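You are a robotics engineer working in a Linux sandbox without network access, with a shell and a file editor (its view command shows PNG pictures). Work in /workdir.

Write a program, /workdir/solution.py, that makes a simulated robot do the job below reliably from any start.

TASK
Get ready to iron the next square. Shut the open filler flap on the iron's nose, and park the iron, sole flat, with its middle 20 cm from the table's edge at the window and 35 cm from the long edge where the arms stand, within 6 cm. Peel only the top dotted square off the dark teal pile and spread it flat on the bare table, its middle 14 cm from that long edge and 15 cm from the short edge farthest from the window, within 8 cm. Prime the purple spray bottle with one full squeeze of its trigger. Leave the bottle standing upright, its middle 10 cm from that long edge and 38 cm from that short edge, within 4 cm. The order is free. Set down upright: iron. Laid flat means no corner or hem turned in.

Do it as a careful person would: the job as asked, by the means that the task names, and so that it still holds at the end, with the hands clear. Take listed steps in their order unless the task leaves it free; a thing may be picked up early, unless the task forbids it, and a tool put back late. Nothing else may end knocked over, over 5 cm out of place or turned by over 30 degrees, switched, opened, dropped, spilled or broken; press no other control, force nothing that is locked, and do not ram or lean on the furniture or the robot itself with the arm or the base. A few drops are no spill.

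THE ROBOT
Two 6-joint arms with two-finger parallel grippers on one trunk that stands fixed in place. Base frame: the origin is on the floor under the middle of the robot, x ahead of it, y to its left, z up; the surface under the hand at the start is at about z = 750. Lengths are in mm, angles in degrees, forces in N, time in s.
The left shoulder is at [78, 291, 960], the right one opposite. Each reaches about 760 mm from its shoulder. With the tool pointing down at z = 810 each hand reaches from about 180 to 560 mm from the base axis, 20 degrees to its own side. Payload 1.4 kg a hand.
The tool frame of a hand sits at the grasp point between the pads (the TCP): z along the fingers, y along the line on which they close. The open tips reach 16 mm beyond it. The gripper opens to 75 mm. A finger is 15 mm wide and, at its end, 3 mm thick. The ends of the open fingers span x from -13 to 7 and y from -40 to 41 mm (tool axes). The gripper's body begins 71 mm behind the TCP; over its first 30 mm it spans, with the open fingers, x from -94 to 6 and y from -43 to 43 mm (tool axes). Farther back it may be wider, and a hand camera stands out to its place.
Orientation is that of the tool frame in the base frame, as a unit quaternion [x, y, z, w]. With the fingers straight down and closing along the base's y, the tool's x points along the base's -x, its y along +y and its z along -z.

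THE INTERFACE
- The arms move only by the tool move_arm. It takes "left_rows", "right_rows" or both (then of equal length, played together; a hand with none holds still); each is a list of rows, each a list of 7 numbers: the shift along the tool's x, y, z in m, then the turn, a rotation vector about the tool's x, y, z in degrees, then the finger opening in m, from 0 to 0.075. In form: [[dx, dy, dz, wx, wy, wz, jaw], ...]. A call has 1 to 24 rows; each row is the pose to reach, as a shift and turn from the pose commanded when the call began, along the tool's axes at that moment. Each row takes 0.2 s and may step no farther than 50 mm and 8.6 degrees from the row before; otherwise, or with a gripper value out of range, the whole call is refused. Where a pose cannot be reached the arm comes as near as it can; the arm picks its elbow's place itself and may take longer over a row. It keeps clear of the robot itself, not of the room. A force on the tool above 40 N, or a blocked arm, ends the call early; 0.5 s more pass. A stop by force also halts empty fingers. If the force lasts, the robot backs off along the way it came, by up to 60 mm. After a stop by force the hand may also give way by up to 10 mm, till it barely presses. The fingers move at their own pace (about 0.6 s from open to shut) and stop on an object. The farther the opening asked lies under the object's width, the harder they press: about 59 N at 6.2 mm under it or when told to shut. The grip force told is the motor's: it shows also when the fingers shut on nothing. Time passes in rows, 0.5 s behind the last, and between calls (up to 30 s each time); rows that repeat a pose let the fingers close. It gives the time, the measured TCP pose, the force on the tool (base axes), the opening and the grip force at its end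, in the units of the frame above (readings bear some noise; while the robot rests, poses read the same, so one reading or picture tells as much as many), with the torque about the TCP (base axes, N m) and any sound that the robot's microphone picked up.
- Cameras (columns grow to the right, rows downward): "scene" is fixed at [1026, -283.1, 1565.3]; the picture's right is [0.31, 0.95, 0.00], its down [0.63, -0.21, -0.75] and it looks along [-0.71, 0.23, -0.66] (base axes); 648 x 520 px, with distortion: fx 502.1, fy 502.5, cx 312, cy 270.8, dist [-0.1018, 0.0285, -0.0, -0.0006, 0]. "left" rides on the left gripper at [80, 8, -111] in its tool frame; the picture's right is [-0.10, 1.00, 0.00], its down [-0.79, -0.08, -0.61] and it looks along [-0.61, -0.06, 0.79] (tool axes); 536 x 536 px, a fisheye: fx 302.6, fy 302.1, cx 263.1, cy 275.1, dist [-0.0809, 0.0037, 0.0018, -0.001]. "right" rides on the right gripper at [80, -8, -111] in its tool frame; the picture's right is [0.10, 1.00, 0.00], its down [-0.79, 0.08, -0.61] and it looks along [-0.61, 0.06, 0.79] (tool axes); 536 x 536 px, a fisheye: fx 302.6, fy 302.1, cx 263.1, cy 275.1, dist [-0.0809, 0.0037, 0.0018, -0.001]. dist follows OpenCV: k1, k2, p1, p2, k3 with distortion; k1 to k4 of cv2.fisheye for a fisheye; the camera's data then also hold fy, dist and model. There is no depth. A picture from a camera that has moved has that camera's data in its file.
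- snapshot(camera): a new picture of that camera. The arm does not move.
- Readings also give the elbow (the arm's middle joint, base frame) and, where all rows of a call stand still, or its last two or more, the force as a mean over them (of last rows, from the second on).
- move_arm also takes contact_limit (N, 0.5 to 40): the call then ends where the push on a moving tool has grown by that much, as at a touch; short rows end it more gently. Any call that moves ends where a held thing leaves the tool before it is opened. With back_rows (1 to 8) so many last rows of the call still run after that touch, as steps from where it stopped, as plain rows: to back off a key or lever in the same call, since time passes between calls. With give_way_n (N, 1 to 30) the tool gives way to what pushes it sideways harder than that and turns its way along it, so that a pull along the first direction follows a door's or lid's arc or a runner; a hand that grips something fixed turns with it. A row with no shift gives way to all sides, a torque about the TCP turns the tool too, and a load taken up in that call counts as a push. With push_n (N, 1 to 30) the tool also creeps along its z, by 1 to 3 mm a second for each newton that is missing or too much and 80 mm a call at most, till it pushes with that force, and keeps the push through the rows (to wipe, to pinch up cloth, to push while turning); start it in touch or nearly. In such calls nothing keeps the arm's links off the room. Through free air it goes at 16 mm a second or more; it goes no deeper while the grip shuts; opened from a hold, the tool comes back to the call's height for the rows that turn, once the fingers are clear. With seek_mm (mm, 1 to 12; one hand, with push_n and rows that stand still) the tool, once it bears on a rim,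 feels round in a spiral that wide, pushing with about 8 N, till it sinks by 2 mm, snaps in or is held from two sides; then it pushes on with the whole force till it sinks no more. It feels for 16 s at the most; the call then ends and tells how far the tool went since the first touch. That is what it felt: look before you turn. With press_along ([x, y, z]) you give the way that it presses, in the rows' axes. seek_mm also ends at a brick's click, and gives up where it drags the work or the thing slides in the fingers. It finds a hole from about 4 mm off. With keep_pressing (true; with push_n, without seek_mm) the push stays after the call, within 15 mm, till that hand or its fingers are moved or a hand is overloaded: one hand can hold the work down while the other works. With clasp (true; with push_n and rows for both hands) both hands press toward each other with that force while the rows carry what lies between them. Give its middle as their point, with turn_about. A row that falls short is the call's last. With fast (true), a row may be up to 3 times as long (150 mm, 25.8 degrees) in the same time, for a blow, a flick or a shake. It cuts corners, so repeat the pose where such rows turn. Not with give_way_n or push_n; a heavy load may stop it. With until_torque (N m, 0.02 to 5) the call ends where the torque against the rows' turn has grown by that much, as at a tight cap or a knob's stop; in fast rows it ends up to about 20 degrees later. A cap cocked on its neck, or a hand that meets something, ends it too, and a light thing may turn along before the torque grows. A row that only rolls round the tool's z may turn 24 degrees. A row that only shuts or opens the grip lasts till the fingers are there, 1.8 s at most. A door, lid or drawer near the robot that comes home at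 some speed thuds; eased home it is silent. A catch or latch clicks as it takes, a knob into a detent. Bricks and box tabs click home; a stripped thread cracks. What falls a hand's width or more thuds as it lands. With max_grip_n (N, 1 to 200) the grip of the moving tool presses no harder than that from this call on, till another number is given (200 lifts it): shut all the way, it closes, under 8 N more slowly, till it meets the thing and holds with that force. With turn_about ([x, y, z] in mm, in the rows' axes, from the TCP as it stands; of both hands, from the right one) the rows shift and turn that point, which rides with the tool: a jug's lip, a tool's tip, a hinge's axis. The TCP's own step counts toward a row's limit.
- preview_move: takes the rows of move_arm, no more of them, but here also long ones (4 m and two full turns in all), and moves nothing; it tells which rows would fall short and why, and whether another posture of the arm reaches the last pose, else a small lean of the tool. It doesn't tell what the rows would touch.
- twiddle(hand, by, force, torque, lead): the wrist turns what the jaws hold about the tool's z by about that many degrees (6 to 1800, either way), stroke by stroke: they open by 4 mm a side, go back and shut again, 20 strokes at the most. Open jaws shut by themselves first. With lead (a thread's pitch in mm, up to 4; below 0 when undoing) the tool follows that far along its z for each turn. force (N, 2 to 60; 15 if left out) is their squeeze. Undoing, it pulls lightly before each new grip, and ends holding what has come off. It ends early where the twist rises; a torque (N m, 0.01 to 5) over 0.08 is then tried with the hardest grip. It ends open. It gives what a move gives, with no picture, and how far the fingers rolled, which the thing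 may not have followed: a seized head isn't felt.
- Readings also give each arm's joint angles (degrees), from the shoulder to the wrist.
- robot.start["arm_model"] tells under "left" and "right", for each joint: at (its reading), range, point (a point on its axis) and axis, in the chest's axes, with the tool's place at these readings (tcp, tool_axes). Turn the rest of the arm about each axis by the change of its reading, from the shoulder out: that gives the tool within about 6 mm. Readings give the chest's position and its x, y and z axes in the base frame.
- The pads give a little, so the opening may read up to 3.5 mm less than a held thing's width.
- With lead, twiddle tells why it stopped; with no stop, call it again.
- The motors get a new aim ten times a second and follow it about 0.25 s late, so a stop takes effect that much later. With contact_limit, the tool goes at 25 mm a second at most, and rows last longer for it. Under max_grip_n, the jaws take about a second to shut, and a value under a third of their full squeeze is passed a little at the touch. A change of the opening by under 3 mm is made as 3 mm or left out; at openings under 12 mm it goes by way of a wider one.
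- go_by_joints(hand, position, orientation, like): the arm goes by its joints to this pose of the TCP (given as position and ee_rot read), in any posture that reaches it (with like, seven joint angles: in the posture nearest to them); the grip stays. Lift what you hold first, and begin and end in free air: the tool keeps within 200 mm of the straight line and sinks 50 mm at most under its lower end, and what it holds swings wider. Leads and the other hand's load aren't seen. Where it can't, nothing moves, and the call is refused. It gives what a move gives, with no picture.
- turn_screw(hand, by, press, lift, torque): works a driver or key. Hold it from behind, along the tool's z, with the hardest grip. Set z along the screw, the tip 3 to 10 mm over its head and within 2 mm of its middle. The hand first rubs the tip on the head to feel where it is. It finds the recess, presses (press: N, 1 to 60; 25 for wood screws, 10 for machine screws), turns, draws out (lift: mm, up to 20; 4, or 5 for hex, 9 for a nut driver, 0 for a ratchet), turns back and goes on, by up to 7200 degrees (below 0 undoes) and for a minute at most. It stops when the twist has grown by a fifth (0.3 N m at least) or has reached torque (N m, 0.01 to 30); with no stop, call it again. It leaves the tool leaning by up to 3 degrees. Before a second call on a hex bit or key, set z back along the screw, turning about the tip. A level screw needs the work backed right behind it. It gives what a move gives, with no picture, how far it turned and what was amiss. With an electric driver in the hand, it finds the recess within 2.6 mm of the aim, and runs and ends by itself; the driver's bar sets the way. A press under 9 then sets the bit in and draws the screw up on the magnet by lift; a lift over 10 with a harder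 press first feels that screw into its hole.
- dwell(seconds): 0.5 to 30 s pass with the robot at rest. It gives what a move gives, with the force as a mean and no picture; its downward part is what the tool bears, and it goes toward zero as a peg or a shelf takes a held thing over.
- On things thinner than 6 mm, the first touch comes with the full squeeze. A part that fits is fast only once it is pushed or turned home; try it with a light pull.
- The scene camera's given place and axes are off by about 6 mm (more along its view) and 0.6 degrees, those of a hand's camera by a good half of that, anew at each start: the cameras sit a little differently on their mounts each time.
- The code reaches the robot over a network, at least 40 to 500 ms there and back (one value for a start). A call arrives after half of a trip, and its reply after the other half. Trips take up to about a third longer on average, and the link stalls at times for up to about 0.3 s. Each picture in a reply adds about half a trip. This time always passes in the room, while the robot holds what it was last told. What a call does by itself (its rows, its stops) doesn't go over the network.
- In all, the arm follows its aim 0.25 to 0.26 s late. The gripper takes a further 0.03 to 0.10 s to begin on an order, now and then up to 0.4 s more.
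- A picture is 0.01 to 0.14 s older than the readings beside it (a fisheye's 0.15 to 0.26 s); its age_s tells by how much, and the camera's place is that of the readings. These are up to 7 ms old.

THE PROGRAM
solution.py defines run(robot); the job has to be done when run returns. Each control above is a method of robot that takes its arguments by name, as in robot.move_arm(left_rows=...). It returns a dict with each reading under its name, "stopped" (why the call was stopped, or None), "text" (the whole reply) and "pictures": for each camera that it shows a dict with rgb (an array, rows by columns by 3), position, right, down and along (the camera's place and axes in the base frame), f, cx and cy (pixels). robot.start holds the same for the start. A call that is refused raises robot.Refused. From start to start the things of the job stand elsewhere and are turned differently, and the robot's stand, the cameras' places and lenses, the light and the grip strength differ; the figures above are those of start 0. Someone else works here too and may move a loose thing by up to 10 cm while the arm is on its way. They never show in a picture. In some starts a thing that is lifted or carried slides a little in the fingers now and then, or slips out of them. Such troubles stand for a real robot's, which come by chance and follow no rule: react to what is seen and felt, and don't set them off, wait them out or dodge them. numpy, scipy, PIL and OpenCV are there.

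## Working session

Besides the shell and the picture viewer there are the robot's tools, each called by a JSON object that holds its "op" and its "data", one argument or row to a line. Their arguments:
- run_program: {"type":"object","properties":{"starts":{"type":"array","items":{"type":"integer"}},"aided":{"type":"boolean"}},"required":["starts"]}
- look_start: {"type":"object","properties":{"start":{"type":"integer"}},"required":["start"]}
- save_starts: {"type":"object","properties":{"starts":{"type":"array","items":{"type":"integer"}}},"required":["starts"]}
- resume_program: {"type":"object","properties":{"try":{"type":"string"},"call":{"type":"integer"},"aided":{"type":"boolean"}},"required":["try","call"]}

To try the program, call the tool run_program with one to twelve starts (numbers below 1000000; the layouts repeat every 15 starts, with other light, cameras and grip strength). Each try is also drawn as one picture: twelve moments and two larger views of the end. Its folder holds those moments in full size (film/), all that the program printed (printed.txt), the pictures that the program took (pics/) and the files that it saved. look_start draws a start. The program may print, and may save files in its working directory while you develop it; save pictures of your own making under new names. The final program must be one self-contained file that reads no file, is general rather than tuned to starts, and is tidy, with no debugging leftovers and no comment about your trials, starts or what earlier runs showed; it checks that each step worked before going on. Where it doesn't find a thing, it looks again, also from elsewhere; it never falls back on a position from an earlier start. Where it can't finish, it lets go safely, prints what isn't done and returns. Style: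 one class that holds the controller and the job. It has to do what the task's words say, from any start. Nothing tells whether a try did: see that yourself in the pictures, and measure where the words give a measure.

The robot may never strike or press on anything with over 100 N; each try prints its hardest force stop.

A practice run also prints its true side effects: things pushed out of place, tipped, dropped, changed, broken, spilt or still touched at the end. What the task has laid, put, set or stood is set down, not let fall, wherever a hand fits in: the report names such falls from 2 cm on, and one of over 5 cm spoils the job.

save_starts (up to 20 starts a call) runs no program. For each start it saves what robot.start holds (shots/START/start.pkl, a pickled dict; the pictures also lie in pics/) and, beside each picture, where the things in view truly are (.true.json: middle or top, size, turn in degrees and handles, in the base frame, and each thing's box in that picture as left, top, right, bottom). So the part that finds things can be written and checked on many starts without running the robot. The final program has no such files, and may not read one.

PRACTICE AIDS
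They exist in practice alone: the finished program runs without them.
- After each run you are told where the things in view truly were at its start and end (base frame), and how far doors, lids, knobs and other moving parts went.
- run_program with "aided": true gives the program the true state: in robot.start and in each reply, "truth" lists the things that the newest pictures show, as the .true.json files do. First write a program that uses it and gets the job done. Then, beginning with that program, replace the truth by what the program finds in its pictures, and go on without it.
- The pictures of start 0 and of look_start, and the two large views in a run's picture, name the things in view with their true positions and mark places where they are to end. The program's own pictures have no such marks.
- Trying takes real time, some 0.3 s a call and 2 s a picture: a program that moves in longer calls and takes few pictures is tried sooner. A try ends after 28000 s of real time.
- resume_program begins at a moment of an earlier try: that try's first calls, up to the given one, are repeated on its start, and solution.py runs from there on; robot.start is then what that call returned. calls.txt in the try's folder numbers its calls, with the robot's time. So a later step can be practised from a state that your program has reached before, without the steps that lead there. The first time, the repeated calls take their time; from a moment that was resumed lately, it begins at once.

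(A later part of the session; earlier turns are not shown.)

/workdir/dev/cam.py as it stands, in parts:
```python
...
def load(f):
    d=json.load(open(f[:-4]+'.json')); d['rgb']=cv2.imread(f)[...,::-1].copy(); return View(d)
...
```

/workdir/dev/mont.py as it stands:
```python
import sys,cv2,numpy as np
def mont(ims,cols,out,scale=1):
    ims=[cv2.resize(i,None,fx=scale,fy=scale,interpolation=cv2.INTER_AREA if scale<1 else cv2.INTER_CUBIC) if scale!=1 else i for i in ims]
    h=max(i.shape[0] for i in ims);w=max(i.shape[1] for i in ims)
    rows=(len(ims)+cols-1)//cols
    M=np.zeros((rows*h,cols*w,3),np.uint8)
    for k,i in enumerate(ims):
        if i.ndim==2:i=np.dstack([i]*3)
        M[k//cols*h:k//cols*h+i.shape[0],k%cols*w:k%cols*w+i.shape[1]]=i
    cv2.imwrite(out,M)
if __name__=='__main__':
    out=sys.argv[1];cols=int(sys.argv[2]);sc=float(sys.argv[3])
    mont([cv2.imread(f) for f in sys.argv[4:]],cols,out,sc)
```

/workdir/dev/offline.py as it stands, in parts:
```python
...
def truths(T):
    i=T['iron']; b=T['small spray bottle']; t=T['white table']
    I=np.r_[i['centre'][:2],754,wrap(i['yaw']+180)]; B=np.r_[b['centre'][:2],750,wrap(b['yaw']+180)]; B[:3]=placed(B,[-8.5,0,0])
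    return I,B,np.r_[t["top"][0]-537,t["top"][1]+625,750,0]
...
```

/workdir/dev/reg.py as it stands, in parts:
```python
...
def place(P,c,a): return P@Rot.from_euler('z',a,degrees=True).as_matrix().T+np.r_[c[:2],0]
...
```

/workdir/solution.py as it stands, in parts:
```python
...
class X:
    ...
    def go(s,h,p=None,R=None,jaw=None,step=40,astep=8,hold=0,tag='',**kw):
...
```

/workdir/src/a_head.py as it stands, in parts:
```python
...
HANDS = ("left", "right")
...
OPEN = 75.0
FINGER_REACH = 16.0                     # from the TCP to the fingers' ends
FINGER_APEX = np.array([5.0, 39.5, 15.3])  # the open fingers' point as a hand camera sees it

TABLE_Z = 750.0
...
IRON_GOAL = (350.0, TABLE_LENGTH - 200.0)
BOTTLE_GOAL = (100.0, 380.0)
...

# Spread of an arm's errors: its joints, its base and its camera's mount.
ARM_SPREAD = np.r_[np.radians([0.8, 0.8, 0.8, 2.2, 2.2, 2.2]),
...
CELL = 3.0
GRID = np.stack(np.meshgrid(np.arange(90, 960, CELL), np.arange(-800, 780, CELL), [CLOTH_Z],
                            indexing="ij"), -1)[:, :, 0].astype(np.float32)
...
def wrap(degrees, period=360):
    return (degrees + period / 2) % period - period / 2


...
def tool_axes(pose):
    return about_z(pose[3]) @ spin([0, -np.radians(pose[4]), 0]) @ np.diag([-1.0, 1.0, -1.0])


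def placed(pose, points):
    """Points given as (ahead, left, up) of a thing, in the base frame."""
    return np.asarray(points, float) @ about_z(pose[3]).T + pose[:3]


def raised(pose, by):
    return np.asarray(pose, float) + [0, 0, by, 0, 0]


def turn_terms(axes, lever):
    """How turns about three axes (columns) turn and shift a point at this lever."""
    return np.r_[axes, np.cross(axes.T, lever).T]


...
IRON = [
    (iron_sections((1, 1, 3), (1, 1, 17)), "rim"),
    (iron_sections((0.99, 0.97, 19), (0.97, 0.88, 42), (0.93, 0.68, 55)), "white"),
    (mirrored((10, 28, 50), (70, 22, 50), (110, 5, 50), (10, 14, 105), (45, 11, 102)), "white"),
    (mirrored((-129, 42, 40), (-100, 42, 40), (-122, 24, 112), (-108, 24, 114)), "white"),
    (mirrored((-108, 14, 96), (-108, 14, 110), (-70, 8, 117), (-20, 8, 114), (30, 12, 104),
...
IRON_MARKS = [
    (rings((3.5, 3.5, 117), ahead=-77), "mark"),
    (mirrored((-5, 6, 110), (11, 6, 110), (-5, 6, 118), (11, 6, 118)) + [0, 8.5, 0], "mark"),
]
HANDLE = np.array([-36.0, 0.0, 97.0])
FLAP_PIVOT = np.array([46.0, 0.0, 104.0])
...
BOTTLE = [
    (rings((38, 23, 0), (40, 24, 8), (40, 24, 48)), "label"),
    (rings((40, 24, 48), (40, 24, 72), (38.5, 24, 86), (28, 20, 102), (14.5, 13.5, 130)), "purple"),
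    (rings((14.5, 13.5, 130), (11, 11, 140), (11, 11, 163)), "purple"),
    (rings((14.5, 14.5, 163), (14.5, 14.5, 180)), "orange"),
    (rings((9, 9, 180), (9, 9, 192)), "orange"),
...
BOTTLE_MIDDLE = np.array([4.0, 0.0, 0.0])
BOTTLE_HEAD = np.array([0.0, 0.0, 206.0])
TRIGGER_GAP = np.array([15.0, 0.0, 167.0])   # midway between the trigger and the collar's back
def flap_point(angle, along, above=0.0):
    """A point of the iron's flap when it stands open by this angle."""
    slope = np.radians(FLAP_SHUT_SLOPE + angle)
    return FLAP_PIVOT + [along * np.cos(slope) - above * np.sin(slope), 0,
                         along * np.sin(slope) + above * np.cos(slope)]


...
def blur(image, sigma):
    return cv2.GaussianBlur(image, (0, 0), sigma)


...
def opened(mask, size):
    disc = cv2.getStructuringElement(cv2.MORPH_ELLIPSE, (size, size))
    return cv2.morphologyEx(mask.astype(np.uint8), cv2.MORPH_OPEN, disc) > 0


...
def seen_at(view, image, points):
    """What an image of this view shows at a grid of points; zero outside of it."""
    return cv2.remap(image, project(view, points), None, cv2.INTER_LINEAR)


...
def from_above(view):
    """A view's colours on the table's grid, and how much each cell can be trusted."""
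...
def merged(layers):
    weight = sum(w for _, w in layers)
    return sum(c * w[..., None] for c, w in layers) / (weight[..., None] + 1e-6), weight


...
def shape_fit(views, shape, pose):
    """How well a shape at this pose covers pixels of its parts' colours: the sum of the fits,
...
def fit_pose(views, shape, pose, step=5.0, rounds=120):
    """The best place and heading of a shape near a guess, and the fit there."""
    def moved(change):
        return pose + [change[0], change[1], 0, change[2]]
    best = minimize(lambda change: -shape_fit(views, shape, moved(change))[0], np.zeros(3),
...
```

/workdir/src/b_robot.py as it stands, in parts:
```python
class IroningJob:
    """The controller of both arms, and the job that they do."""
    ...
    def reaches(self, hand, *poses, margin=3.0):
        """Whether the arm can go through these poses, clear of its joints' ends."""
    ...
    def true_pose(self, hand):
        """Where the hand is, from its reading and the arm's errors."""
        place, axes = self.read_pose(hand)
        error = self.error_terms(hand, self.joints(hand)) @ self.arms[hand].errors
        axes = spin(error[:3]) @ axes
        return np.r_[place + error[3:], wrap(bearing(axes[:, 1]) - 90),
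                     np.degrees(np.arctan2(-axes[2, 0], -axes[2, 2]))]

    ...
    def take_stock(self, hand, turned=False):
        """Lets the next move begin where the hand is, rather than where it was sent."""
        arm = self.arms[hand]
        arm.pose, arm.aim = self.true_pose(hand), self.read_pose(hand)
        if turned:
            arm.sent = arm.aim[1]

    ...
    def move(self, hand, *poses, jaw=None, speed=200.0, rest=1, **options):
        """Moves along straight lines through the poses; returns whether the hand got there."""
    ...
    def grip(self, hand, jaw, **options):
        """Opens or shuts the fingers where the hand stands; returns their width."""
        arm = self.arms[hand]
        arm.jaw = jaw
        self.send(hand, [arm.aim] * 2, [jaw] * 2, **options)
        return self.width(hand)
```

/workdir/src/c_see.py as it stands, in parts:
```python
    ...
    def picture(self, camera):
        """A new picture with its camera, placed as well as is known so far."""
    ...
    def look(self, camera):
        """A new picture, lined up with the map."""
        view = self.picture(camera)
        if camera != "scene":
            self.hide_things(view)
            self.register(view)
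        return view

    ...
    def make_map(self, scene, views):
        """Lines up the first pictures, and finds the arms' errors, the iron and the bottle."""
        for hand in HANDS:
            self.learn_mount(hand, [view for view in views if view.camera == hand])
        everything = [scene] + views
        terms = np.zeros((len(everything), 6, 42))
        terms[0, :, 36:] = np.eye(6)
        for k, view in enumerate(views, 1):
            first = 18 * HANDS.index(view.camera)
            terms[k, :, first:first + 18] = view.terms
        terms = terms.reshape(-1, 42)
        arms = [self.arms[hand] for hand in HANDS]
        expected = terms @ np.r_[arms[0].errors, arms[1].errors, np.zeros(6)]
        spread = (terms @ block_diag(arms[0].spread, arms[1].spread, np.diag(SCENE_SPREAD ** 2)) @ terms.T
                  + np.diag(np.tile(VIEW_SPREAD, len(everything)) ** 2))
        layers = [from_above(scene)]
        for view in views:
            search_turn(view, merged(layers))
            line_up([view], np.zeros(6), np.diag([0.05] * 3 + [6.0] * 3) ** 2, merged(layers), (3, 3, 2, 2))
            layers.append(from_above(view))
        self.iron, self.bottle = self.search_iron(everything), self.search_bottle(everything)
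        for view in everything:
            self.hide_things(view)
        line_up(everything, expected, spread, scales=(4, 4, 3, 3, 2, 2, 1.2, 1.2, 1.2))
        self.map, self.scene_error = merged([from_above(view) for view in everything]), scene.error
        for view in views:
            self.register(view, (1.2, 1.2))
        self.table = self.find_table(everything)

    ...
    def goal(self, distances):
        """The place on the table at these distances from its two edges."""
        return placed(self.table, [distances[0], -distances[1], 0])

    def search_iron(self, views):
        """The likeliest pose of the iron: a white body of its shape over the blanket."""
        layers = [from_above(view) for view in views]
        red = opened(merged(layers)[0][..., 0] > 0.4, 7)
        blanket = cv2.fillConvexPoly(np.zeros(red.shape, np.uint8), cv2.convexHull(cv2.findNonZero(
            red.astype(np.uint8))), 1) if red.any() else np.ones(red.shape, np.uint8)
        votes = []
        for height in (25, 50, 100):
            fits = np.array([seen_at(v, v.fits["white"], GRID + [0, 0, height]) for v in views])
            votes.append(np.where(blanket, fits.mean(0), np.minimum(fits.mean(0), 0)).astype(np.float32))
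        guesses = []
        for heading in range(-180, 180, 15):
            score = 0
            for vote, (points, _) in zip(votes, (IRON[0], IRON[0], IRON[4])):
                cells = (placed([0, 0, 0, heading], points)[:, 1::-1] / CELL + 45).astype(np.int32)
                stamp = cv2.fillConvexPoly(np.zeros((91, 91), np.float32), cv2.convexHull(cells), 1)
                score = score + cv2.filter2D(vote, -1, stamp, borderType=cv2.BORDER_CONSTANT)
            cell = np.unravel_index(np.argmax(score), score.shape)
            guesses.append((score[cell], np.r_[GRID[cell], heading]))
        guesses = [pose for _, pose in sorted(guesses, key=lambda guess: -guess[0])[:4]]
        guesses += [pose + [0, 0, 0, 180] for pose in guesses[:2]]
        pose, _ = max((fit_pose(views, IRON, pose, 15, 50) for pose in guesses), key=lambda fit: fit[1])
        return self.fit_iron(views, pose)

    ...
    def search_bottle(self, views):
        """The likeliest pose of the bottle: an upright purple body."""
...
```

View /workdir/out/m1.png

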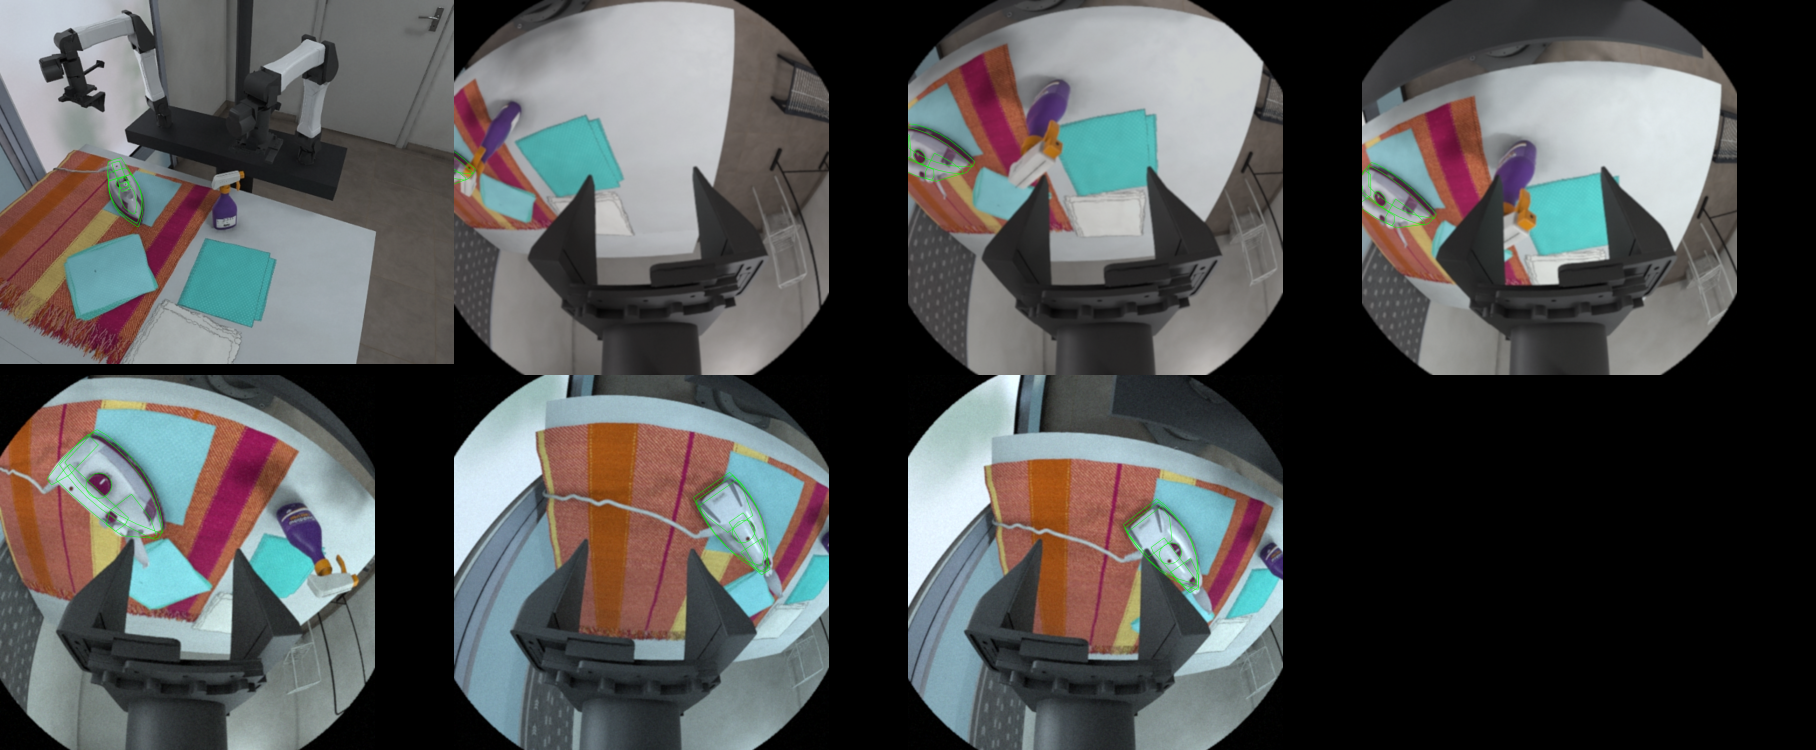

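```bash
cd /workdir; python3 - <<'E'
s=open('src/c_see.py').read()
a=s.index('    def search_iron')
s=s[:a]+'''    def find_iron(self, views):
        """The likeliest pose of the iron, a white body of its shape over the blanket, or None."""
        colours = (self.map or merged([from_above(view) for view in views]))[0]
        red = opened(colours[..., 0] > 0.4, 7).astype(np.uint8)
        blanket = cv2.fillConvexPoly(red, cv2.convexHull(cv2.findNonZero(red)), 1) if red.any() else 1
        votes = []
        for height in (25, 50, 100):
            fits = np.mean([seen_at(v, v.fits["white"], GRID + [0, 0, height]) for v in views], 0)
            votes.append(np.where(blanket, fits, np.minimum(fits, 0)).astype(np.float32))
        guesses = []
        for heading in range(-180, 180, 15):
            score = 0
            for vote, (points, _) in zip(votes, (IRON[0], IRON[0], IRON[4])):
                cells = (placed([0, 0, 0, heading], points)[:, 1::-1] / CELL + 45).astype(np.int32)
                stamp = cv2.fillConvexPoly(np.zeros((91, 91), np.float32), cv2.convexHull(cells), 1)
                score = score + cv2.filter2D(vote, -1, stamp, borderType=cv2.BORDER_CONSTANT)
            cell = np.unravel_index(np.argmax(score), score.shape)
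            guesses.append((score[cell], np.r_[GRID[cell], heading]))
        guesses = [pose for _, pose in sorted(guesses, key=lambda guess: -guess[0])[:4]]
        guesses += [pose + [0, 0, 0, 180] for pose in guesses[:2]]
        pose = best_pose(views, IRON, guesses + [self.iron])
        pose, _ = fit_pose(views, IRON + IRON_MARKS, pose, 4)
        score, area = shape_fit(views, IRON, pose)
        return pose if area > 1500 and score > 0.35 * area else None

    def find_bottle(self, views):
        """The likeliest pose of the bottle, an upright purple body, or None."""
        votes = sum(np.maximum(seen_at(view, view.fits["purple"], GRID + [0, 0, height]), -0.3)
                    for view in views for height in range(50, 160, 20))
        cell = np.unravel_index(np.argmax(blur(votes, 3)), votes.shape)
        guesses = [np.r_[GRID[cell][:2], TABLE_Z, heading] for heading in range(-180, 180, 45)]
        pose, _ = fit_pose(views, BOTTLE, best_pose(views, BOTTLE, guesses + [self.bottle]), 3)
        score, area = shape_fit(views, BOTTLE, pose)
        return pose if score > max(200, 0.06 * area) else None

'''
s=s.replace("self.search_iron(everything), self.search_bottle(everything)","self.find_iron(everything), self.find_bottle(everything)")
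open('src/c_see.py','w').write(s)
s=open('src/a_head.py').read()
s=s.rstrip('\n')+'''


def best_pose(views, shape, guesses):
    """The pose that fits best, near any of the guesses."""
    fits = [fit_pose(views, shape, guess, 12, 60) for guess in guesses if guess is not None]
    return fit_pose(views, shape, max(fits, key=lambda fit: fit[1])[0], 8)[0]


'''
s=s.replace("return pose + [change[0], change[1], 0, change[2]]","return np.r_[pose[:2] + change[:2], pose[2], wrap(pose[3] + change[2])]")
s=s.replace("HANDLE = np.array([-36.0, 0.0, 97.0])","HANDLE = np.array([-30.0, 0.0, 98.0])")
s=s.replace('''FINGER_REACH = 16.0                     # from the TCP to the fingers' ends
''','''FINGER_TIP = np.array([3.0, 0.0, 16.0])    # the shut fingers' end, in the tool's axes
''')
s=s.replace('''# Spread of an arm's errors''','''# Where the hands look at the table from; each waits at its first place.
LOOKOUTS = dict(left=np.array([[330, 420, 1040, 0, 15], [330, 200, 1040, 0, 15]], float),
                right=np.array([[330, -480, 1020, 0, 10], [330, -150, 1030, 10, 15]], float))

# Spread of an arm's errors''')
s=s.replace('''def turn_terms(''','''def drawn_back(pose, by):
    """A hand's pose, moved back along its fingers."""
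    return pose - np.r_[by * tool_axes(pose)[:, 2], 0, 0]


def tip_at(point, heading, pitch):
    """The hand's pose that puts the end of the shut fingers at a point."""
    pose = np.r_[point, heading, pitch]
    return pose - np.r_[tool_axes(pose) @ FINGER_TIP, 0, 0]


def apart(one, other):
    return np.linalg.norm(one[:2] - other[:2])


def turn_terms(''')
open('src/a_head.py','w').write(s)
E
cat > src/d_job.py <<'E'
    # ------------------------------------------------------------ getting about

    def travel(self, hand, pose, clear=1015.0, within=None):
        """Goes to a pose, crossing the table no lower than a clear height."""
        here = self.arms[hand].pose
        way = [np.r_[p[:2], max(p[2], clear), p[3], max(p[4], 25)] for p in (here, pose)]
        way = [self.within_reach(hand, p) for p, end in zip(way, (here, pose)) if end[2] < clear]
        self.go(hand, *way, pose, rest=2, within=within)

    def within_reach(self, hand, pose):
        """The pose, drawn toward the shoulder as far as the arm needs."""
        inward = self.arms[hand].points[0] - pose[:3]
        inward = np.r_[inward[:2] / np.linalg.norm(inward[:2]), 0, 0, 0]
        return next((p for p in (pose + by * inward for by in range(0, 200, 15)) if self.reaches(hand, p)), pose)

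    def wait_aside(self, hand):
        if apart(self.arms[hand].pose, LOOKOUTS[hand][0]) > 20:
            self.travel(hand, LOOKOUTS[hand][0])

    def first_in_reach(self, hand, ways):
        """The first of these lists of poses that the arm can go through."""
        for way in ways:
            if self.reaches(hand, *way):
                return way
        raise RuntimeError(f"out of the {hand} hand's reach")

    def survey(self):
        first = [self.picture(hand) for hand in HANDS]
        views = []
        for hand in HANDS:
            self.go(hand, raised(self.arms[hand].pose, 30) + [0, 0, 0, 0, 12])
            for pose in LOOKOUTS[hand][::-1]:
                self.go(hand, pose, rest=2)
                views.append(self.picture(hand))
        self.make_map(self.picture("scene"), views + first)
        for hand in HANDS:
            self.take_stock(hand)

    def locate(self, thing, hand, views=()):
        """Looks for the iron or the bottle from where the hand is, then from elsewhere; returns
        whether it was where it was last seen."""
        find, before = getattr(self, "find_" + thing), getattr(self, thing)
        pose = find([*views, self.look(hand)])
        for lookout in LOOKOUTS[hand][::-1] if pose is None else ():
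            self.travel(hand, lookout)
            pose, before = find([self.look(hand), self.look("scene")]), None
            if pose is not None:
                break
        if pose is None:
            raise RuntimeError(f"the {thing} is not to be seen standing")
        setattr(self, thing, pose)
        return before is not None and apart(pose, before) < 15 and abs(wrap(pose[3] - before[3])) < 10

    def close_in(self, thing, hand, plan, clear):
        """Hovers at the first pose of a plan till a look from there finds the thing unmoved;
        returns the plan for where it stands."""
        for _ in range(4):
            self.travel(hand, plan()[0], clear)
            if self.locate(thing, hand):
                return plan()
        raise RuntimeError(f"the {thing} does not stay put")

    # ------------------------------------------------------------ the iron

    def flap_plan(self):
        spot = flap_point(0, 50)
        return self.first_in_reach("right", (
            [tip_at(placed(self.iron, [spot[0], 0, height]), self.iron[3], pitch)
             for height in (180, 100, spot[2] - 10)] for pitch in range(0, 41, 5)))

    def shut_flap(self):
        hover, level, _ = self.close_in("iron", "right", self.flap_plan, 940)
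        self.go("right", hover, jaw=4, within=1.5)
        self.go("right", level, speed=60)
        down = (self.arms["right"].sent.T @ [0, 0, -1]).tolist()
        for force in (4, 8, 14, 22):
            self.move("right", rest=12, push_n=force, press_along=down)
            if "click" in self.reading["text"]:
                break
        clicked = "click" in self.reading["text"]
        self.take_stock("right")
        self.go("right", hover, speed=100)
        self.grip("right", OPEN)
        return clicked

    def iron_plan(self):
        heading = self.table[3]
        parked = np.r_[self.goal(IRON_GOAL)[:2], self.iron[2], heading]
        corner = np.r_[min(self.iron[0], parked[0] - 60), parked[1:]]
        stops = [(self.iron, 65), (self.iron, 0), (self.iron, 25), (corner, 25), (parked, 25), (parked, 0),
                 (parked, 65)]
        return self.first_in_reach("right", (
            [np.r_[placed(iron, HANDLE + [0, 0, lift]), iron[3], pitch] for iron, lift in stops]
            for pitch in range(5, 41, 5)))

    def park_iron(self):
        hover, grasp, lifted, corner, over, down, off = self.close_in("iron", "right", self.iron_plan, 940)
        self.go("right", hover, within=2)
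        self.go("right", grasp, speed=60, within=1.5)
        self.look("right")
        self.grip("right", 0)
        self.look("right")
        self.go("right", raised(lifted, 10), speed=40, within=4)
        self.look("right")
        self.look("scene")
        self.go("right", corner, speed=80)
        self.look("right")
        self.go("right", over, speed=80, within=4)
        self.look("right")
        self.look("scene")
        self.move("right", raised(down, -15), speed=25)
        self.take_stock("right")
        self.grip("right", OPEN)
        self.take_stock("right")
        self.go("right", off, speed=80)
        self.iron = np.r_[self.goal(IRON_GOAL)[:2], self.iron[2], self.table[3]]
        self.locate("iron", "right")
        return apart(self.iron, self.goal(IRON_GOAL)) < 30

    # ------------------------------------------------------------ the bottle

    def bottle_plan(self):
        def ways():
            for pitch in (10, 20, 30, 40):
                for heading in sorted((wrap(self.bottle[3] + 35 + turn) - 35 for turn in (0, 180)), key=abs):
                    nozzle = self.table[3] - 8 + wrap(self.bottle[3] - heading)
                    stood = np.r_[placed(np.r_[self.goal(BOTTLE_GOAL), nozzle], -BOTTLE_MIDDLE), nozzle]
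                    grasp = np.r_[placed(self.bottle, BOTTLE_HEAD), heading, pitch]
                    down = np.r_[placed(stood, BOTTLE_HEAD), self.table[3] - 8, pitch]
                    yield [raised(grasp, 60), grasp, raised(grasp, 14), raised(down, 14), down, raised(down, 60)]
        return self.first_in_reach("left", ways())

    def place_bottle(self):
        hover, grasp, lifted, over, down, off = self.close_in("bottle", "left", self.bottle_plan, 1015)
        self.go("left", hover, within=2)
        self.go("left", grasp, speed=60, within=1.5)
        self.look("left")
        self.grip("left", 0)
        self.look("left")
        self.go("left", lifted, speed=40, within=3)
        self.look("left")
        self.go("left", over, speed=60, within=3)
        self.look("left")
        self.move("left", raised(down, -6), speed=25)
        self.take_stock("left")
        self.grip("left", OPEN)
        self.take_stock("left")
        self.go("left", off, speed=80)
        self.bottle = np.r_[down[:2], TABLE_Z, wrap(self.bottle[3] + down[3] - grasp[3])]
        self.locate("bottle", "left")
        return apart(placed(self.bottle, BOTTLE_MIDDLE), self.goal(BOTTLE_GOAL)) < 18

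    def squeeze_plan(self):
        heading = wrap(self.bottle[3] + 20, 180) + 70
        squeeze = np.r_[placed(self.bottle, TRIGGER_GAP), heading, 75]
        view = np.r_[drawn_back(squeeze, 100)[:2], 950, heading, 45]
        return self.first_in_reach("right", [[view, drawn_back(squeeze, 70), squeeze]])

    def prime_bottle(self):
        _, before, squeeze = self.close_in("bottle", "right", self.squeeze_plan, 960)
        self.go("right", before, within=2)
        self.look("right")
        self.go("right", drawn_back(squeeze, 30), speed=60, within=1)
        self.look("right")
        self.go("right", squeeze, speed=40, within=1.5)
        self.look("right")
        width = self.grip("right", 0)
        self.look("right")
        self.look("scene")
        self.grip("right", OPEN)
        self.look("right")
        self.go("right", before, speed=60)
        self.go("right", self.squeeze_plan()[0])
        self.locate("bottle", "right")
        return 40 < width < 50

E
cat > dev/spy.py <<'E'

# ---------------- dev only
import pickle, time, traceback
np.set_printoptions(precision=1, suppress=True, linewidth=220)
class Spy:
    def __init__(s, robot):
        s.r=robot; s.start=robot.start; s.Refused=robot.Refused; s.log=[('start',{},dict(robot.start))]; s.f=open('notes.txt','w'); s.truth={}; s.n=0; s.job=None; s.keep(robot.start)
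    def note(s,*a):
        print(*a,file=s.f); s.f.flush()
    def keep(s,res):
        new={}
        for t in res.get('truth') or []: new.setdefault(t['name'],[]).append(t)
        s.truth.update(new)
    def brief(s,res):
        o=[]
        for t in res.get('truth') or []:
            n=t['name']
            if n in('iron','small spray bottle'): o.append(f"{n[-6:]} {[int(x) for x in t['centre']]} h{int(wrap(t['yaw']+180))} tilt{t['tilt']}")
            elif 'now' in t and (abs(t['now'])>0.4 or 'flap' in n): o.append(f"{n[-7:]} {t['now']}")
            elif n=='top dotted square': o.append(f"top {[int(x) for x in t['centre']]} z{t['top_z']} open{t['lies_open']}")
        return '; '.join(o)
    def __getattr__(s,name):
        def call(**kw):
            res=getattr(s.r,name)(**kw); s.n+=1; s.log.append((name,kw,dict(res))); s.keep(res)
            if name=='snapshot': s.note(f'#{s.n} pic',kw['camera'],s.brief(res))
            elif name in('move_arm','dwell'):
                h='left' if 'left_rows' in kw else 'right'
                extra=[l for l in res['text'].split('\n') if l and not l.startswith(('left_','right_','chest','time','truth'))]
                j=s.job; keep=j.reading; j.reading=res; tp=j.true_pose(h); j.reading=keep
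                s.note(f"#{s.n} t{res['time']:.0f} {h[0]} n{len(kw.get(h+'_rows',[]))}",tp,'miss',(tp-j.arms[h].pose)[:5].round(),'F',np.round(res[h+'_force']),'w',res[h+'_grip_width'],round(res[h+'_grasp_force']),{k:v for k,v in kw.items() if 'rows' not in k and k!='press_along'} or '',' '.join(extra)[:200])
            return res
        return call
    def save(s): pickle.dump(s.log,open('log.pkl','wb'))
def traced(job,spy,names):
    for name in names:
        def wrapf(f,name=name):
            def g(*a,**k):
                if not name.startswith('find'): spy.note('>>',name,*[x for x in a if isinstance(x,(str,int,float))])
                r=f(*a,**k); spy.note('<<',name,r if not isinstance(r,list) else ''); return r
            return g
        if hasattr(job,name): setattr(job,name,wrapf(getattr(job,name)))
def dev_run(robot,body):
    spy=Spy(robot); job=IroningJob(spy); spy.job=job
    traced(job,spy,'survey find_iron find_bottle find_table shut_flap park_iron place_bottle prime_bottle spread_square peel_square smooth_square find_pile find_square let_go'.split())
    try: body(job,spy)
    except Exception: spy.note(traceback.format_exc())
    finally: spy.save()
E
cat > dev/x1.py <<'E'
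def run(robot):
    def body(j,spy):
        j.survey(); j.place_bottle(); j.wait_aside('left'); j.shut_flap(); j.park_iron(); j.prime_bottle(); j.wait_aside('right'); j.look('scene')
    dev_run(robot,body)
E
cat > dev/build.sh <<'E'
#!/bin/bash
# dev/build.sh [dev extras]: src/*.py + extras -> solution.py
cd /workdir; cat src/*.py "$@" > solution.py; python3 -m py_compile solution.py
E
chmod +x dev/build.sh; dev/build.sh dev/spy.py dev/x1.py
cat > dev/t7.py <<'E'
from offline import *
import json,glob
class R0: pass
for s in [0,1,2,3,4,5,7,8,9,10,11,12,13,14]:
    th={}
    for c in ['left','right','scene']:
        for t in json.load(open(f'/workdir/shots/{s}/pics/000_{c}.true.json'))['things']: th[t['name']]=t
    r=R0(); r.start=pickle.load(open(f'/workdir/shots/{s}/start.pkl','rb')); j=IroningJob(r)
    j.iron,j.bottle,j.table=truths(th); o=[]
    for f in(j.flap_plan,j.iron_plan,j.bottle_plan,0,j.squeeze_plan):
        if not f: j.bottle=np.r_[j.goal(BOTTLE_GOAL),-8]; continue
        try: o.append(f()[1][3:].round())
        except RuntimeError as e: o.append(None)
    print(s,o,j.arms['left'].pose.round(),j.arms['right'].pose.round())
E
python3 dev/t7.py
```

```text
0 [array([14.,  0.]), array([14.,  5.]), array([-78.,  10.]), array([82., 75.])] [ 292.  160. 1005.   -0.   -0.] [ 264. -465. 1004.   -0.    0.]
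1 [array([24.,  5.]), array([24., 20.]), array([ 9., 10.]), array([82., 75.])] [ 282.  178. 1005.   -0.    0.] [ 288. -427. 1002.   -0.    0.]
2 [array([56.,  0.]), array([56., 10.]), array([-44.,  10.]), array([82., 75.])] [ 302.  140. 1006.   -0.    0.] [ 256.  -93. 1006.    0.    0.]
3 [array([52., 10.]), array([52., 20.]), array([-43.,  10.]), array([82., 75.])] [ 310.  126. 1005.   -0.    0.] [ 270. -451. 1003.   -0.   -0.]
4 [array([81.,  0.]), array([81., 15.]), array([22., 10.]), array([82., 75.])] [ 298.  151. 1005.   -0.    0.] [ 264. -464. 1004.   -0.    0.]
5 [array([55.,  0.]), array([55., 10.]), array([-13.,  10.]), array([82., 75.])] [ 282.  179. 1000.   -0.   -0.] [ 274. -444. 1003.   -0.   -0.]
7 [array([25.,  5.]), array([25.,  5.]), array([-7., 10.]), array([82., 75.])] [ 280.  180. 1005.   -0.    0.] [ 278. -441. 1002.   -0.   -0.]
8 [array([24.,  0.]), array([24., 10.]), array([-32.,  10.]), array([82., 75.])] [ 294.  161. 1005.    0.    0.] [ 309. -130. 1005.   -0.    1.]
9 [array([66., 10.]), array([66., 10.]), array([36., 10.]), array([82., 75.])] [ 325.  225. 1005.   -0.    0.] [ 306. -298. 1005.    0.    0.]
10 [array([18.,  0.]), array([18., 10.]), array([48., 10.]), array([82., 75.])] [ 292.  161. 1005.   -0.    0.] [ 274. -446. 1003.    0.   -0.]
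11 [array([49.,  5.]), array([49., 10.]), array([-43.,  10.]), array([82., 75.])] [ 248.  115. 1026.   -0.    0.] [ 279. -435. 1002.    0.   -0.]
12 [array([33.,  5.]), array([33., 10.]), array([ 8., 10.]), array([82., 75.])] [ 288.  166. 1005.   -0.   -0.] [ 286. -428. 1003.   -0.   -0.]
13 [array([53.,  5.]), array([53., 10.]), array([-52.,  10.]), array([82., 75.])] [ 279.  185. 1005.    0.    0.] [ 275. -446. 1028.   -0.   -0.]
14 [array([73.,  5.]), array([73., 10.]), array([-4., 10.]), array([82., 75.])] [ 299.  149. 1005.   -0.    0.] [ 281. -437. 1003.   -0.    0.]
```

{"op": "run_program", "data": {
  "starts": [0,3,13,4],
  "aided": true
}}

```text
start 0: the program ran to its end; ended at 73 s after 46 calls; force stops 0; side effects: none; picture: runs/006_start0/film.png
truly, at the start (base frame, mm): iron filler flap middle [400.0, -196.0, 874.0], turned to 78.2 degrees (shut 0.0, open 100.0); iron middle [334.0, -213.0, 813.0], turned -166.0 degrees; white table top [687.0, -75.0, 750.0], turned -90.0 degrees; top dotted square middle [516.0, 157.0, 755.0], its own corners [[378.0, 244.0, 754.0], [410.0, 43.0, 755.0], [650.0, 68.0, 755.0], [629.0, 275.0, 753.0]], 100% lying open; table front corner top [290.0, 400.0, 750.0], turned -90.0 degrees; small spray bottle trigger middle [333.0, 38.0, 930.0], turned to -0.0 degrees (shut 0.0, open 20.0); small spray bottle middle [327.0, 68.0, 862.0], turned 102.0 degrees; iron steam button middle [339.0, -220.0, 868.0], slid to -0.0 (shut 0.0, open 5.0); iron spray button middle [334.0, -204.0, 868.0], slid to -0.0 (shut 0.0, open 5.0); iron heat dial middle [292.0, -224.0, 815.0], turned to 0.0 degrees (shut 0.0, open 270.0); iron steam knob middle [362.0, -206.0, 867.0], turned to 0.0 degrees (shut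 0.0, open 90.0); pale napkin middle [329.0, -264.0, 754.0], its own corners [[208.0, -172.0, 754.0], [220.0, -377.0, 755.0], [451.0, -357.0, 754.0], [436.0, -149.0, 754.0]], 100% lying open; dotted square middle [515.0, 163.0, 753.0], its own corners [[394.0, 265.0, 752.0], [413.0, 37.0, 754.0], [650.0, 62.0, 753.0], [603.0, 286.0, 752.0]], 100% lying open; dotted square middle [517.0, 155.0, 754.0], its own corners [[380.0, 243.0, 753.0], [410.0, 39.0, 754.0], [651.0, 63.0, 754.0], [628.0, 274.0, 752.0]], 100% lying open; dotted square middle [515.0, 162.0, 752.0], its own corners [[394.0, 266.0, 751.0], [417.0, 31.0, 752.0], [653.0, 62.0, 752.0], [598.0, 289.0, 751.0]], 100% lying open; dotted square middle [516.0, 152.0, 752.0], its own corners [[380.0, 243.0, 751.0], [408.0, 29.0, 752.0], [648.0, 60.0, 751.0], [627.0, 274.0, 751.0]], 100% lying open
truly, at the end (base frame, mm): iron filler flap middle [398.0, -196.0, 840.0], turned to -0.0 degrees (shut 0.0, open 100.0); iron middle [333.0, -213.0, 813.0], turned -165.0 degrees; white table top [687.0, -75.0, 750.0], turned -90.0 degrees; top dotted square middle [516.0, 157.0, 755.0], its own corners [[378.0, 244.0, 754.0], [410.0, 43.0, 755.0], [650.0, 68.0, 755.0], [629.0, 275.0, 753.0]], 100% lying open; table front corner top [290.0, 400.0, 750.0], turned -90.0 degrees; small spray bottle trigger middle [290.0, 162.0, 930.0], turned to -0.0 degrees (shut 0.0, open 20.0); small spray bottle middle [260.0, 167.0, 862.0], turned 172.0 degrees; iron spray button middle [334.0, -204.0, 868.0], slid to -0.0 (shut 0.0, open 5.0); iron steam button middle [338.0, -220.0, 868.0], slid to -0.0 (shut 0.0, open 5.0); iron steam knob middle [361.0, -205.0, 867.0], turned to 0.0 degrees (shut 0.0, open 90.0); iron heat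 dial middle [291.0, -224.0, 815.0], turned to 0.0 degrees (shut 0.0, open 270.0); pale napkin middle [329.0, -264.0, 754.0], its own corners [[208.0, -172.0, 754.0], [220.0, -377.0, 755.0], [451.0, -357.0, 754.0], [436.0, -149.0, 754.0]], 100% lying open; striped blanket middle [547.0, -356.0, 752.0], its own corners [[187.0, 0.0, 752.0], [212.0, -719.0, 750.0], [901.0, -711.0, 752.0], [884.0, 7.0, 752.0]], 100% lying open; specked napkin middle [648.0, -172.0, 759.0], its own corners [[619.0, -36.0, 759.0], [487.0, -181.0, 755.0], [667.0, -333.0, 757.0], [797.0, -163.0, 760.0]], 100% lying open; pressed napkin middle [646.0, -177.0, 754.0], its own corners [[624.0, -17.0, 754.0], [529.0, -235.0, 755.0], [663.0, -335.0, 754.0], [815.0, -151.0, 754.0]], 100% lying open; pressed napkin middle [650.0, -178.0, 756.0], its own corners [[629.0, -15.0, 756.0], [502.0, -205.0, 756.0], [667.0, -332.0, 755.0], [815.0, -159.0, 755.0]], 100% lying open
truly, parts that move: iron filler flap turns from 0 (shut) to 100 (open) degrees: 78.2 at the start, -0 to 78.2 on the way, -0 at the end; small spray bottle trigger turns from 0 (shut) to 20 (open) degrees: -0 at the start, -0 to -0 on the way, -0 at the end; iron steam button slides from 0 (shut) to 5 (open) mm: -0 at the start, -0 to -0 on the way, -0 at the end; iron spray button slides from 0 (shut) to 5 (open) mm: -0 at the start, -0 to -0 on the way, -0 at the end; iron heat dial turns from 0 (shut) to 270 (open) degrees: 0 at the start, 0 to 0 on the way, 0 at the end; iron steam knob turns from 0 (shut) to 90 (open) degrees: 0 at the start, 0 to 0 on the way, 0 at the end

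start 3: the program ran to its end; ended at 166 s after 96 calls; force stops 0; side effects: none; picture: runs/006_start3/film.png
truly, at the start (base frame, mm): iron filler flap middle [508.0, -233.0, 875.0], turned to 78.3 degrees (shut 0.0, open 100.0); iron middle [466.0, -286.0, 812.0], turned -128.0 degrees; white table top [787.0, -25.0, 750.0], turned -90.0 degrees; top dotted square middle [616.0, 207.0, 755.0], its own corners [[478.0, 294.0, 754.0], [510.0, 93.0, 755.0], [750.0, 118.0, 755.0], [729.0, 325.0, 753.0]], 100% lying open; table front corner top [390.0, 450.0, 750.0], turned -90.0 degrees; small spray bottle trigger middle [285.0, 157.0, 930.0], turned to -0.0 degrees (shut 0.0, open 20.0); small spray bottle middle [307.0, 136.0, 862.0], turned -43.0 degrees; iron heat dial middle [439.0, -320.0, 814.0], turned to 0.0 degrees (shut 0.0, open 270.0); iron spray button middle [461.0, -279.0, 868.0], slid to -0.0 (shut 0.0, open 5.0); iron steam button middle [474.0, -289.0, 868.0], slid to -0.0 (shut 0.0, open 5.0); iron steam knob middle [484.0, -263.0, 867.0], turned to 0.0 degrees (shut 0.0, open 90.0); pale napkin middle [430.0, -214.0, 754.0], its own corners [[312.0, -114.0, 754.0], [318.0, -324.0, 755.0], [545.0, -314.0, 756.0], [543.0, -105.0, 754.0]], 100% lying open; dotted square middle [616.0, 202.0, 752.0], its own corners [[480.0, 293.0, 751.0], [508.0, 79.0, 752.0], [748.0, 110.0, 751.0], [727.0, 324.0, 751.0]], 100% lying open; dotted square middle [615.0, 213.0, 753.0], its own corners [[494.0, 315.0, 752.0], [513.0, 87.0, 754.0], [750.0, 112.0, 753.0], [703.0, 336.0, 752.0]], 100% lying open; dotted square middle [617.0, 205.0, 754.0], its own corners [[480.0, 293.0, 753.0], [510.0, 89.0, 754.0], [751.0, 113.0, 754.0],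 [728.0, 324.0, 752.0]], 100% lying open; dotted square middle [615.0, 212.0, 752.0], its own corners [[494.0, 316.0, 751.0], [517.0, 81.0, 752.0], [753.0, 112.0, 752.0], [698.0, 339.0, 751.0]], 100% lying open
truly, at the end (base frame, mm): iron filler flap middle [655.0, -445.0, 838.0], turned to -0.0 degrees (shut 0.0, open 100.0); iron middle [588.0, -443.0, 811.0], turned 179.0 degrees; white table top [787.0, -25.0, 750.0], turned -90.0 degrees; top dotted square middle [616.0, 207.0, 755.0], its own corners [[478.0, 294.0, 754.0], [510.0, 93.0, 755.0], [750.0, 118.0, 755.0], [729.0, 325.0, 753.0]], 100% lying open; table front corner top [390.0, 450.0, 750.0], turned -90.0 degrees; small spray bottle middle [339.0, 226.0, 862.0], turned -5.0 degrees; iron heat dial middle [545.0, -443.0, 814.0], turned to 0.0 degrees (shut 0.0, open 270.0); iron steam button middle [591.0, -452.0, 867.0], slid to -0.0 (shut 0.0, open 5.0); iron spray button middle [591.0, -435.0, 867.0], slid to -0.0 (shut 0.0, open 5.0); iron steam knob middle [618.0, -444.0, 865.0], turned to 0.0 degrees (shut 0.0, open 90.0); pale napkin middle [430.0, -214.0, 755.0], its own corners [[312.0, -114.0, 754.0], [318.0, -324.0, 755.0], [546.0, -314.0, 754.0], [543.0, -105.0, 754.0]], 100% lying open; dotted square middle [615.0, 213.0, 753.0], its own corners [[494.0, 315.0, 752.0], [513.0, 87.0, 754.0], [750.0, 112.0, 753.0], [703.0, 336.0, 752.0]], 100% lying open; dotted square middle [616.0, 216.0, 751.0], its own corners [[493.0, 320.0, 750.0], [516.0, 85.0, 751.0], [752.0, 117.0, 751.0], [701.0, 342.0, 750.0]], 100% lying open; dotted square middle [615.0, 212.0, 752.0], its own corners [[494.0, 316.0, 751.0], [517.0, 81.0, 752.0], [753.0, 112.0, 752.0], [698.0, 339.0, 751.0]], 100% lying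 open; dotted square middle [617.0, 205.0, 754.0], its own corners [[480.0, 293.0, 753.0], [510.0, 89.0, 754.0], [751.0, 113.0, 754.0], [728.0, 324.0, 752.0]], 100% lying open
truly, parts that move: iron filler flap turns from 0 (shut) to 100 (open) degrees: 78.3 at the start, -0 to 78.3 on the way, -0 at the end; small spray bottle trigger turns from 0 (shut) to 20 (open) degrees: -0 at the start, -0 to 20 on the way, -0 at the end; iron heat dial turns from 0 (shut) to 270 (open) degrees: 0 at the start, 0 to 0 on the way, 0 at the end; iron spray button slides from 0 (shut) to 5 (open) mm: -0 at the start, -0 to -0 on the way, -0 at the end; iron steam button slides from 0 (shut) to 5 (open) mm: -0 at the start, -0 to -0 on the way, -0 at the end; iron steam knob turns from 0 (shut) to 90 (open) degrees: 0 at the start, 0 to 0 on the way, 0 at the end

start 13: the program ran to its end; ended at 140 s after 97 calls; force stops 0; side effects: none; picture: runs/006_start13/film.png
truly, at the start (base frame, mm): iron filler flap middle [468.0, -190.0, 874.0], turned to 78.2 degrees (shut 0.0, open 100.0); iron middle [426.0, -244.0, 813.0], turned -127.0 degrees; white table top [737.0, -25.0, 750.0], turned -90.0 degrees; top dotted square middle [566.0, 207.0, 755.0], its own corners [[428.0, 294.0, 754.0], [460.0, 93.0, 755.0], [700.0, 118.0, 755.0], [679.0, 325.0, 753.0]], 100% lying open; table front corner top [340.0, 450.0, 750.0], turned -90.0 degrees; small spray bottle trigger middle [353.0, 145.0, 930.0], turned to -0.0 degrees (shut 0.0, open 20.0); small spray bottle middle [372.0, 121.0, 862.0], turned -52.0 degrees; iron heat dial middle [400.0, -279.0, 815.0], turned to 0.0 degrees (shut 0.0, open 270.0); iron steam button middle [435.0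, -247.0, 868.0], slid to -0.0 (shut 0.0, open 5.0); iron spray button middle [421.0, -237.0, 868.0], slid to -0.0 (shut 0.0, open 5.0); iron steam knob middle [444.0, -221.0, 867.0], turned to 0.0 degrees (shut 0.0, open 90.0); pale napkin middle [381.0, -215.0, 754.0], its own corners [[265.0, -114.0, 754.0], [268.0, -324.0, 755.0], [497.0, -315.0, 754.0], [493.0, -107.0, 754.0]], 100% lying open; dotted square middle [565.0, 213.0, 753.0], its own corners [[444.0, 315.0, 752.0], [463.0, 87.0, 754.0], [700.0, 112.0, 753.0], [653.0, 336.0, 752.0]], 100% lying open; dotted square middle [567.0, 205.0, 754.0], its own corners [[430.0, 293.0, 753.0], [460.0, 89.0, 754.0], [701.0, 113.0, 754.0], [678.0, 324.0, 752.0]], 100% lying open; dotted square middle [566.0, 202.0, 752.0], its own corners [[430.0, 293.0, 751.0], [458.0, 79.0, 752.0], [698.0, 110.0, 751.0], [677.0, 324.0, 751.0]], 100% lying open; dotted square middle [565.0, 212.0, 752.0], its own corners [[444.0, 316.0, 751.0], [467.0, 81.0, 752.0], [703.0, 112.0, 752.0], [648.0, 339.0, 751.0]], 100% lying open
truly, at the end (base frame, mm): iron filler flap middle [603.0, -449.0, 838.0], turned to -0.0 degrees (shut 0.0, open 100.0); iron middle [535.0, -448.0, 811.0], turned 179.0 degrees; white table top [737.0, -25.0, 750.0], turned -90.0 degrees; top dotted square middle [566.0, 207.0, 755.0], its own corners [[428.0, 294.0, 754.0], [460.0, 93.0, 755.0], [700.0, 118.0, 755.0], [679.0, 325.0, 753.0]], 100% lying open; table front corner top [340.0, 450.0, 750.0], turned -90.0 degrees; small spray bottle middle [285.0, 226.0, 862.0], turned -5.0 degrees; iron steam button middle [538.0, -457.0, 867.0], slid to -0.0 (shut 0.0, open 5.0); iron spray button middle [538.0, -440.0, 867.0], slid to -0.0 (shut 0.0,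 open 5.0); iron heat dial middle [492.0, -448.0, 814.0], turned to 0.0 degrees (shut 0.0, open 270.0); iron steam knob middle [565.0, -449.0, 865.0], turned to 0.0 degrees (shut 0.0, open 90.0); pale napkin middle [381.0, -215.0, 755.0], its own corners [[264.0, -114.0, 754.0], [268.0, -324.0, 755.0], [497.0, -315.0, 754.0], [493.0, -107.0, 754.0]], 100% lying open; striped blanket middle [597.0, -305.0, 752.0], its own corners [[238.0, 53.0, 752.0], [260.0, -669.0, 749.0], [951.0, -661.0, 752.0], [936.0, 57.0, 752.0]], 100% lying open; dotted square middle [565.0, 213.0, 753.0], its own corners [[444.0, 315.0, 752.0], [463.0, 87.0, 754.0], [700.0, 112.0, 753.0], [653.0, 336.0, 752.0]], 100% lying open; dotted square middle [566.0, 216.0, 751.0], its own corners [[443.0, 320.0, 750.0], [466.0, 85.0, 751.0], [702.0, 117.0, 751.0], [651.0, 342.0, 750.0]], 100% lying open; dotted square middle [565.0, 212.0, 752.0], its own corners [[444.0, 316.0, 751.0], [467.0, 81.0, 752.0], [703.0, 112.0, 752.0], [648.0, 339.0, 751.0]], 100% lying open; dotted square middle [567.0, 205.0, 754.0], its own corners [[430.0, 293.0, 753.0], [460.0, 89.0, 754.0], [701.0, 113.0, 754.0], [678.0, 324.0, 752.0]], 100% lying open
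truly, parts that move: iron filler flap turns from 0 (shut) to 100 (open) degrees: 78.2 at the start, -0 to 78.2 on the way, -0 at the end; small spray bottle trigger turns from 0 (shut) to 20 (open) degrees: -0 at the start, -0 to 20 on the way, -0 at the end; iron heat dial turns from 0 (shut) to 270 (open) degrees: 0 at the start, 0 to 0 on the way, 0 at the end; iron steam button slides from 0 (shut) to 5 (open) mm: -0 at the start, -0 to -0 on the way, -0 at the end; iron spray button slides from 0 (shut) to 5 (open) mm: -0 at the start, -0 to -0 on the way, -0 at the end; iron steam knob turns from 0 (shut) to 90 (open) degrees: 0 at the start, 0 to 0 on the way, 0 at the end

start 4: the program ran to its end; ended at 130 s after 95 calls; force stops 0; side effects: none; picture: runs/006_start4/film.png
truly, at the start (base frame, mm): iron filler flap middle [396.0, -130.0, 874.0], turned to 78.4 degrees (shut 0.0, open 100.0); iron middle [384.0, -198.0, 813.0], turned -99.0 degrees; white table top [737.0, -75.0, 750.0], turned -90.0 degrees; top dotted square middle [566.0, 157.0, 755.0], its own corners [[428.0, 244.0, 754.0], [460.0, 43.0, 755.0], [700.0, 68.0, 755.0], [679.0, 275.0, 753.0]], 100% lying open; table front corner top [340.0, 400.0, 750.0], turned -90.0 degrees; small spray bottle trigger middle [308.0, 58.0, 930.0], turned to -0.0 degrees (shut 0.0, open 20.0); small spray bottle middle [336.0, 70.0, 862.0], turned 22.0 degrees; iron heat dial middle [377.0, -241.0, 815.0], turned to 0.0 degrees (shut 0.0, open 270.0); iron spray button middle [377.0, -193.0, 868.0], slid to -0.0 (shut 0.0, open 5.0); iron steam button middle [394.0, -196.0, 868.0], slid to -0.0 (shut 0.0, open 5.0); pale napkin middle [394.0, -263.0, 755.0], its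 own corners [[274.0, -180.0, 755.0], [304.0, -366.0, 755.0], [507.0, -361.0, 754.0], [497.0, -151.0, 755.0]], 91% lying open; iron steam knob middle [390.0, -168.0, 866.0], turned to 0.0 degrees (shut 0.0, open 90.0); dotted square middle [565.0, 163.0, 753.0], its own corners [[444.0, 265.0, 752.0], [463.0, 37.0, 754.0], [700.0, 62.0, 753.0], [653.0, 286.0, 752.0]], 100% lying open; dotted square middle [565.0, 162.0, 752.0], its own corners [[444.0, 266.0, 751.0], [467.0, 31.0, 752.0], [703.0, 62.0, 752.0], [648.0, 289.0, 751.0]], 100% lying open; dotted square middle [567.0, 155.0, 754.0], its own corners [[430.0, 243.0, 753.0], [460.0, 39.0, 754.0], [701.0, 63.0, 754.0], [678.0, 274.0, 752.0]], 100% lying open; dotted square middle [566.0, 152.0, 752.0], its own corners [[430.0, 243.0, 751.0], [458.0, 29.0, 752.0], [698.0, 60.0, 751.0], [677.0, 274.0, 751.0]], 100% lying open
truly, at the end (base frame, mm): iron filler flap middle [603.0, -503.0, 838.0], turned to -0.0 degrees (shut 0.0, open 100.0); iron middle [536.0, -501.0, 811.0], turned 179.0 degrees; white table top [737.0, -75.0, 750.0], turned -90.0 degrees; top dotted square middle [566.0, 157.0, 755.0], its own corners [[428.0, 244.0, 754.0], [460.0, 43.0, 755.0], [700.0, 68.0, 755.0], [679.0, 275.0, 753.0]], 100% lying open; table front corner top [340.0, 400.0, 750.0], turned -90.0 degrees; small spray bottle trigger middle [253.0, 176.0, 930.0], turned to -0.0 degrees (shut 0.0, open 20.0); small spray bottle middle [284.0, 173.0, 862.0], turned -5.0 degrees; iron spray button middle [539.0, -493.0, 867.0], slid to -0.0 (shut 0.0, open 5.0); iron steam button middle [539.0, -510.0, 867.0], slid to -0.0 (shut 0.0, open 5.0); iron heat dial middle [493.0, -500.0, 814.0], turned to 0.0 degrees (shut 0.0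, open 270.0); iron steam knob middle [565.0, -502.0, 865.0], turned to 0.0 degrees (shut 0.0, open 90.0); pale napkin middle [393.0, -263.0, 755.0], its own corners [[272.0, -177.0, 755.0], [301.0, -368.0, 755.0], [507.0, -361.0, 754.0], [497.0, -151.0, 755.0]], 93% lying open; striped blanket middle [598.0, -355.0, 752.0], its own corners [[239.0, 1.0, 752.0], [266.0, -717.0, 749.0], [950.0, -711.0, 752.0], [936.0, 7.0, 752.0]], 100% lying open; dotted square middle [565.0, 166.0, 751.0], its own corners [[443.0, 270.0, 750.0], [466.0, 35.0, 751.0], [702.0, 67.0, 751.0], [651.0, 292.0, 750.0]], 100% lying open; dotted square middle [565.0, 163.0, 753.0], its own corners [[444.0, 265.0, 752.0], [463.0, 37.0, 754.0], [700.0, 62.0, 753.0], [653.0, 286.0, 752.0]], 100% lying open
truly, parts that move: iron filler flap turns from 0 (shut) to 100 (open) degrees: 78.4 at the start, -0 to 78.4 on the way, -0 at the end; small spray bottle trigger turns from 0 (shut) to 20 (open) degrees: -0 at the start, -0 to 20 on the way, -0 at the end; iron heat dial turns from 0 (shut) to 270 (open) degrees: 0 at the start, 0 to 0 on the way, 0 at the end; iron spray button slides from 0 (shut) to 5 (open) mm: -0 at the start, -0 to -0 on the way, -0 at the end; iron steam button slides from 0 (shut) to 5 (open) mm: -0 at the start, -0 to -0 on the way, -0 at the end; iron steam knob turns from 0 (shut) to 90 (open) degrees: 0 at the start, 0 to 0 on the way, 0 at the end
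```

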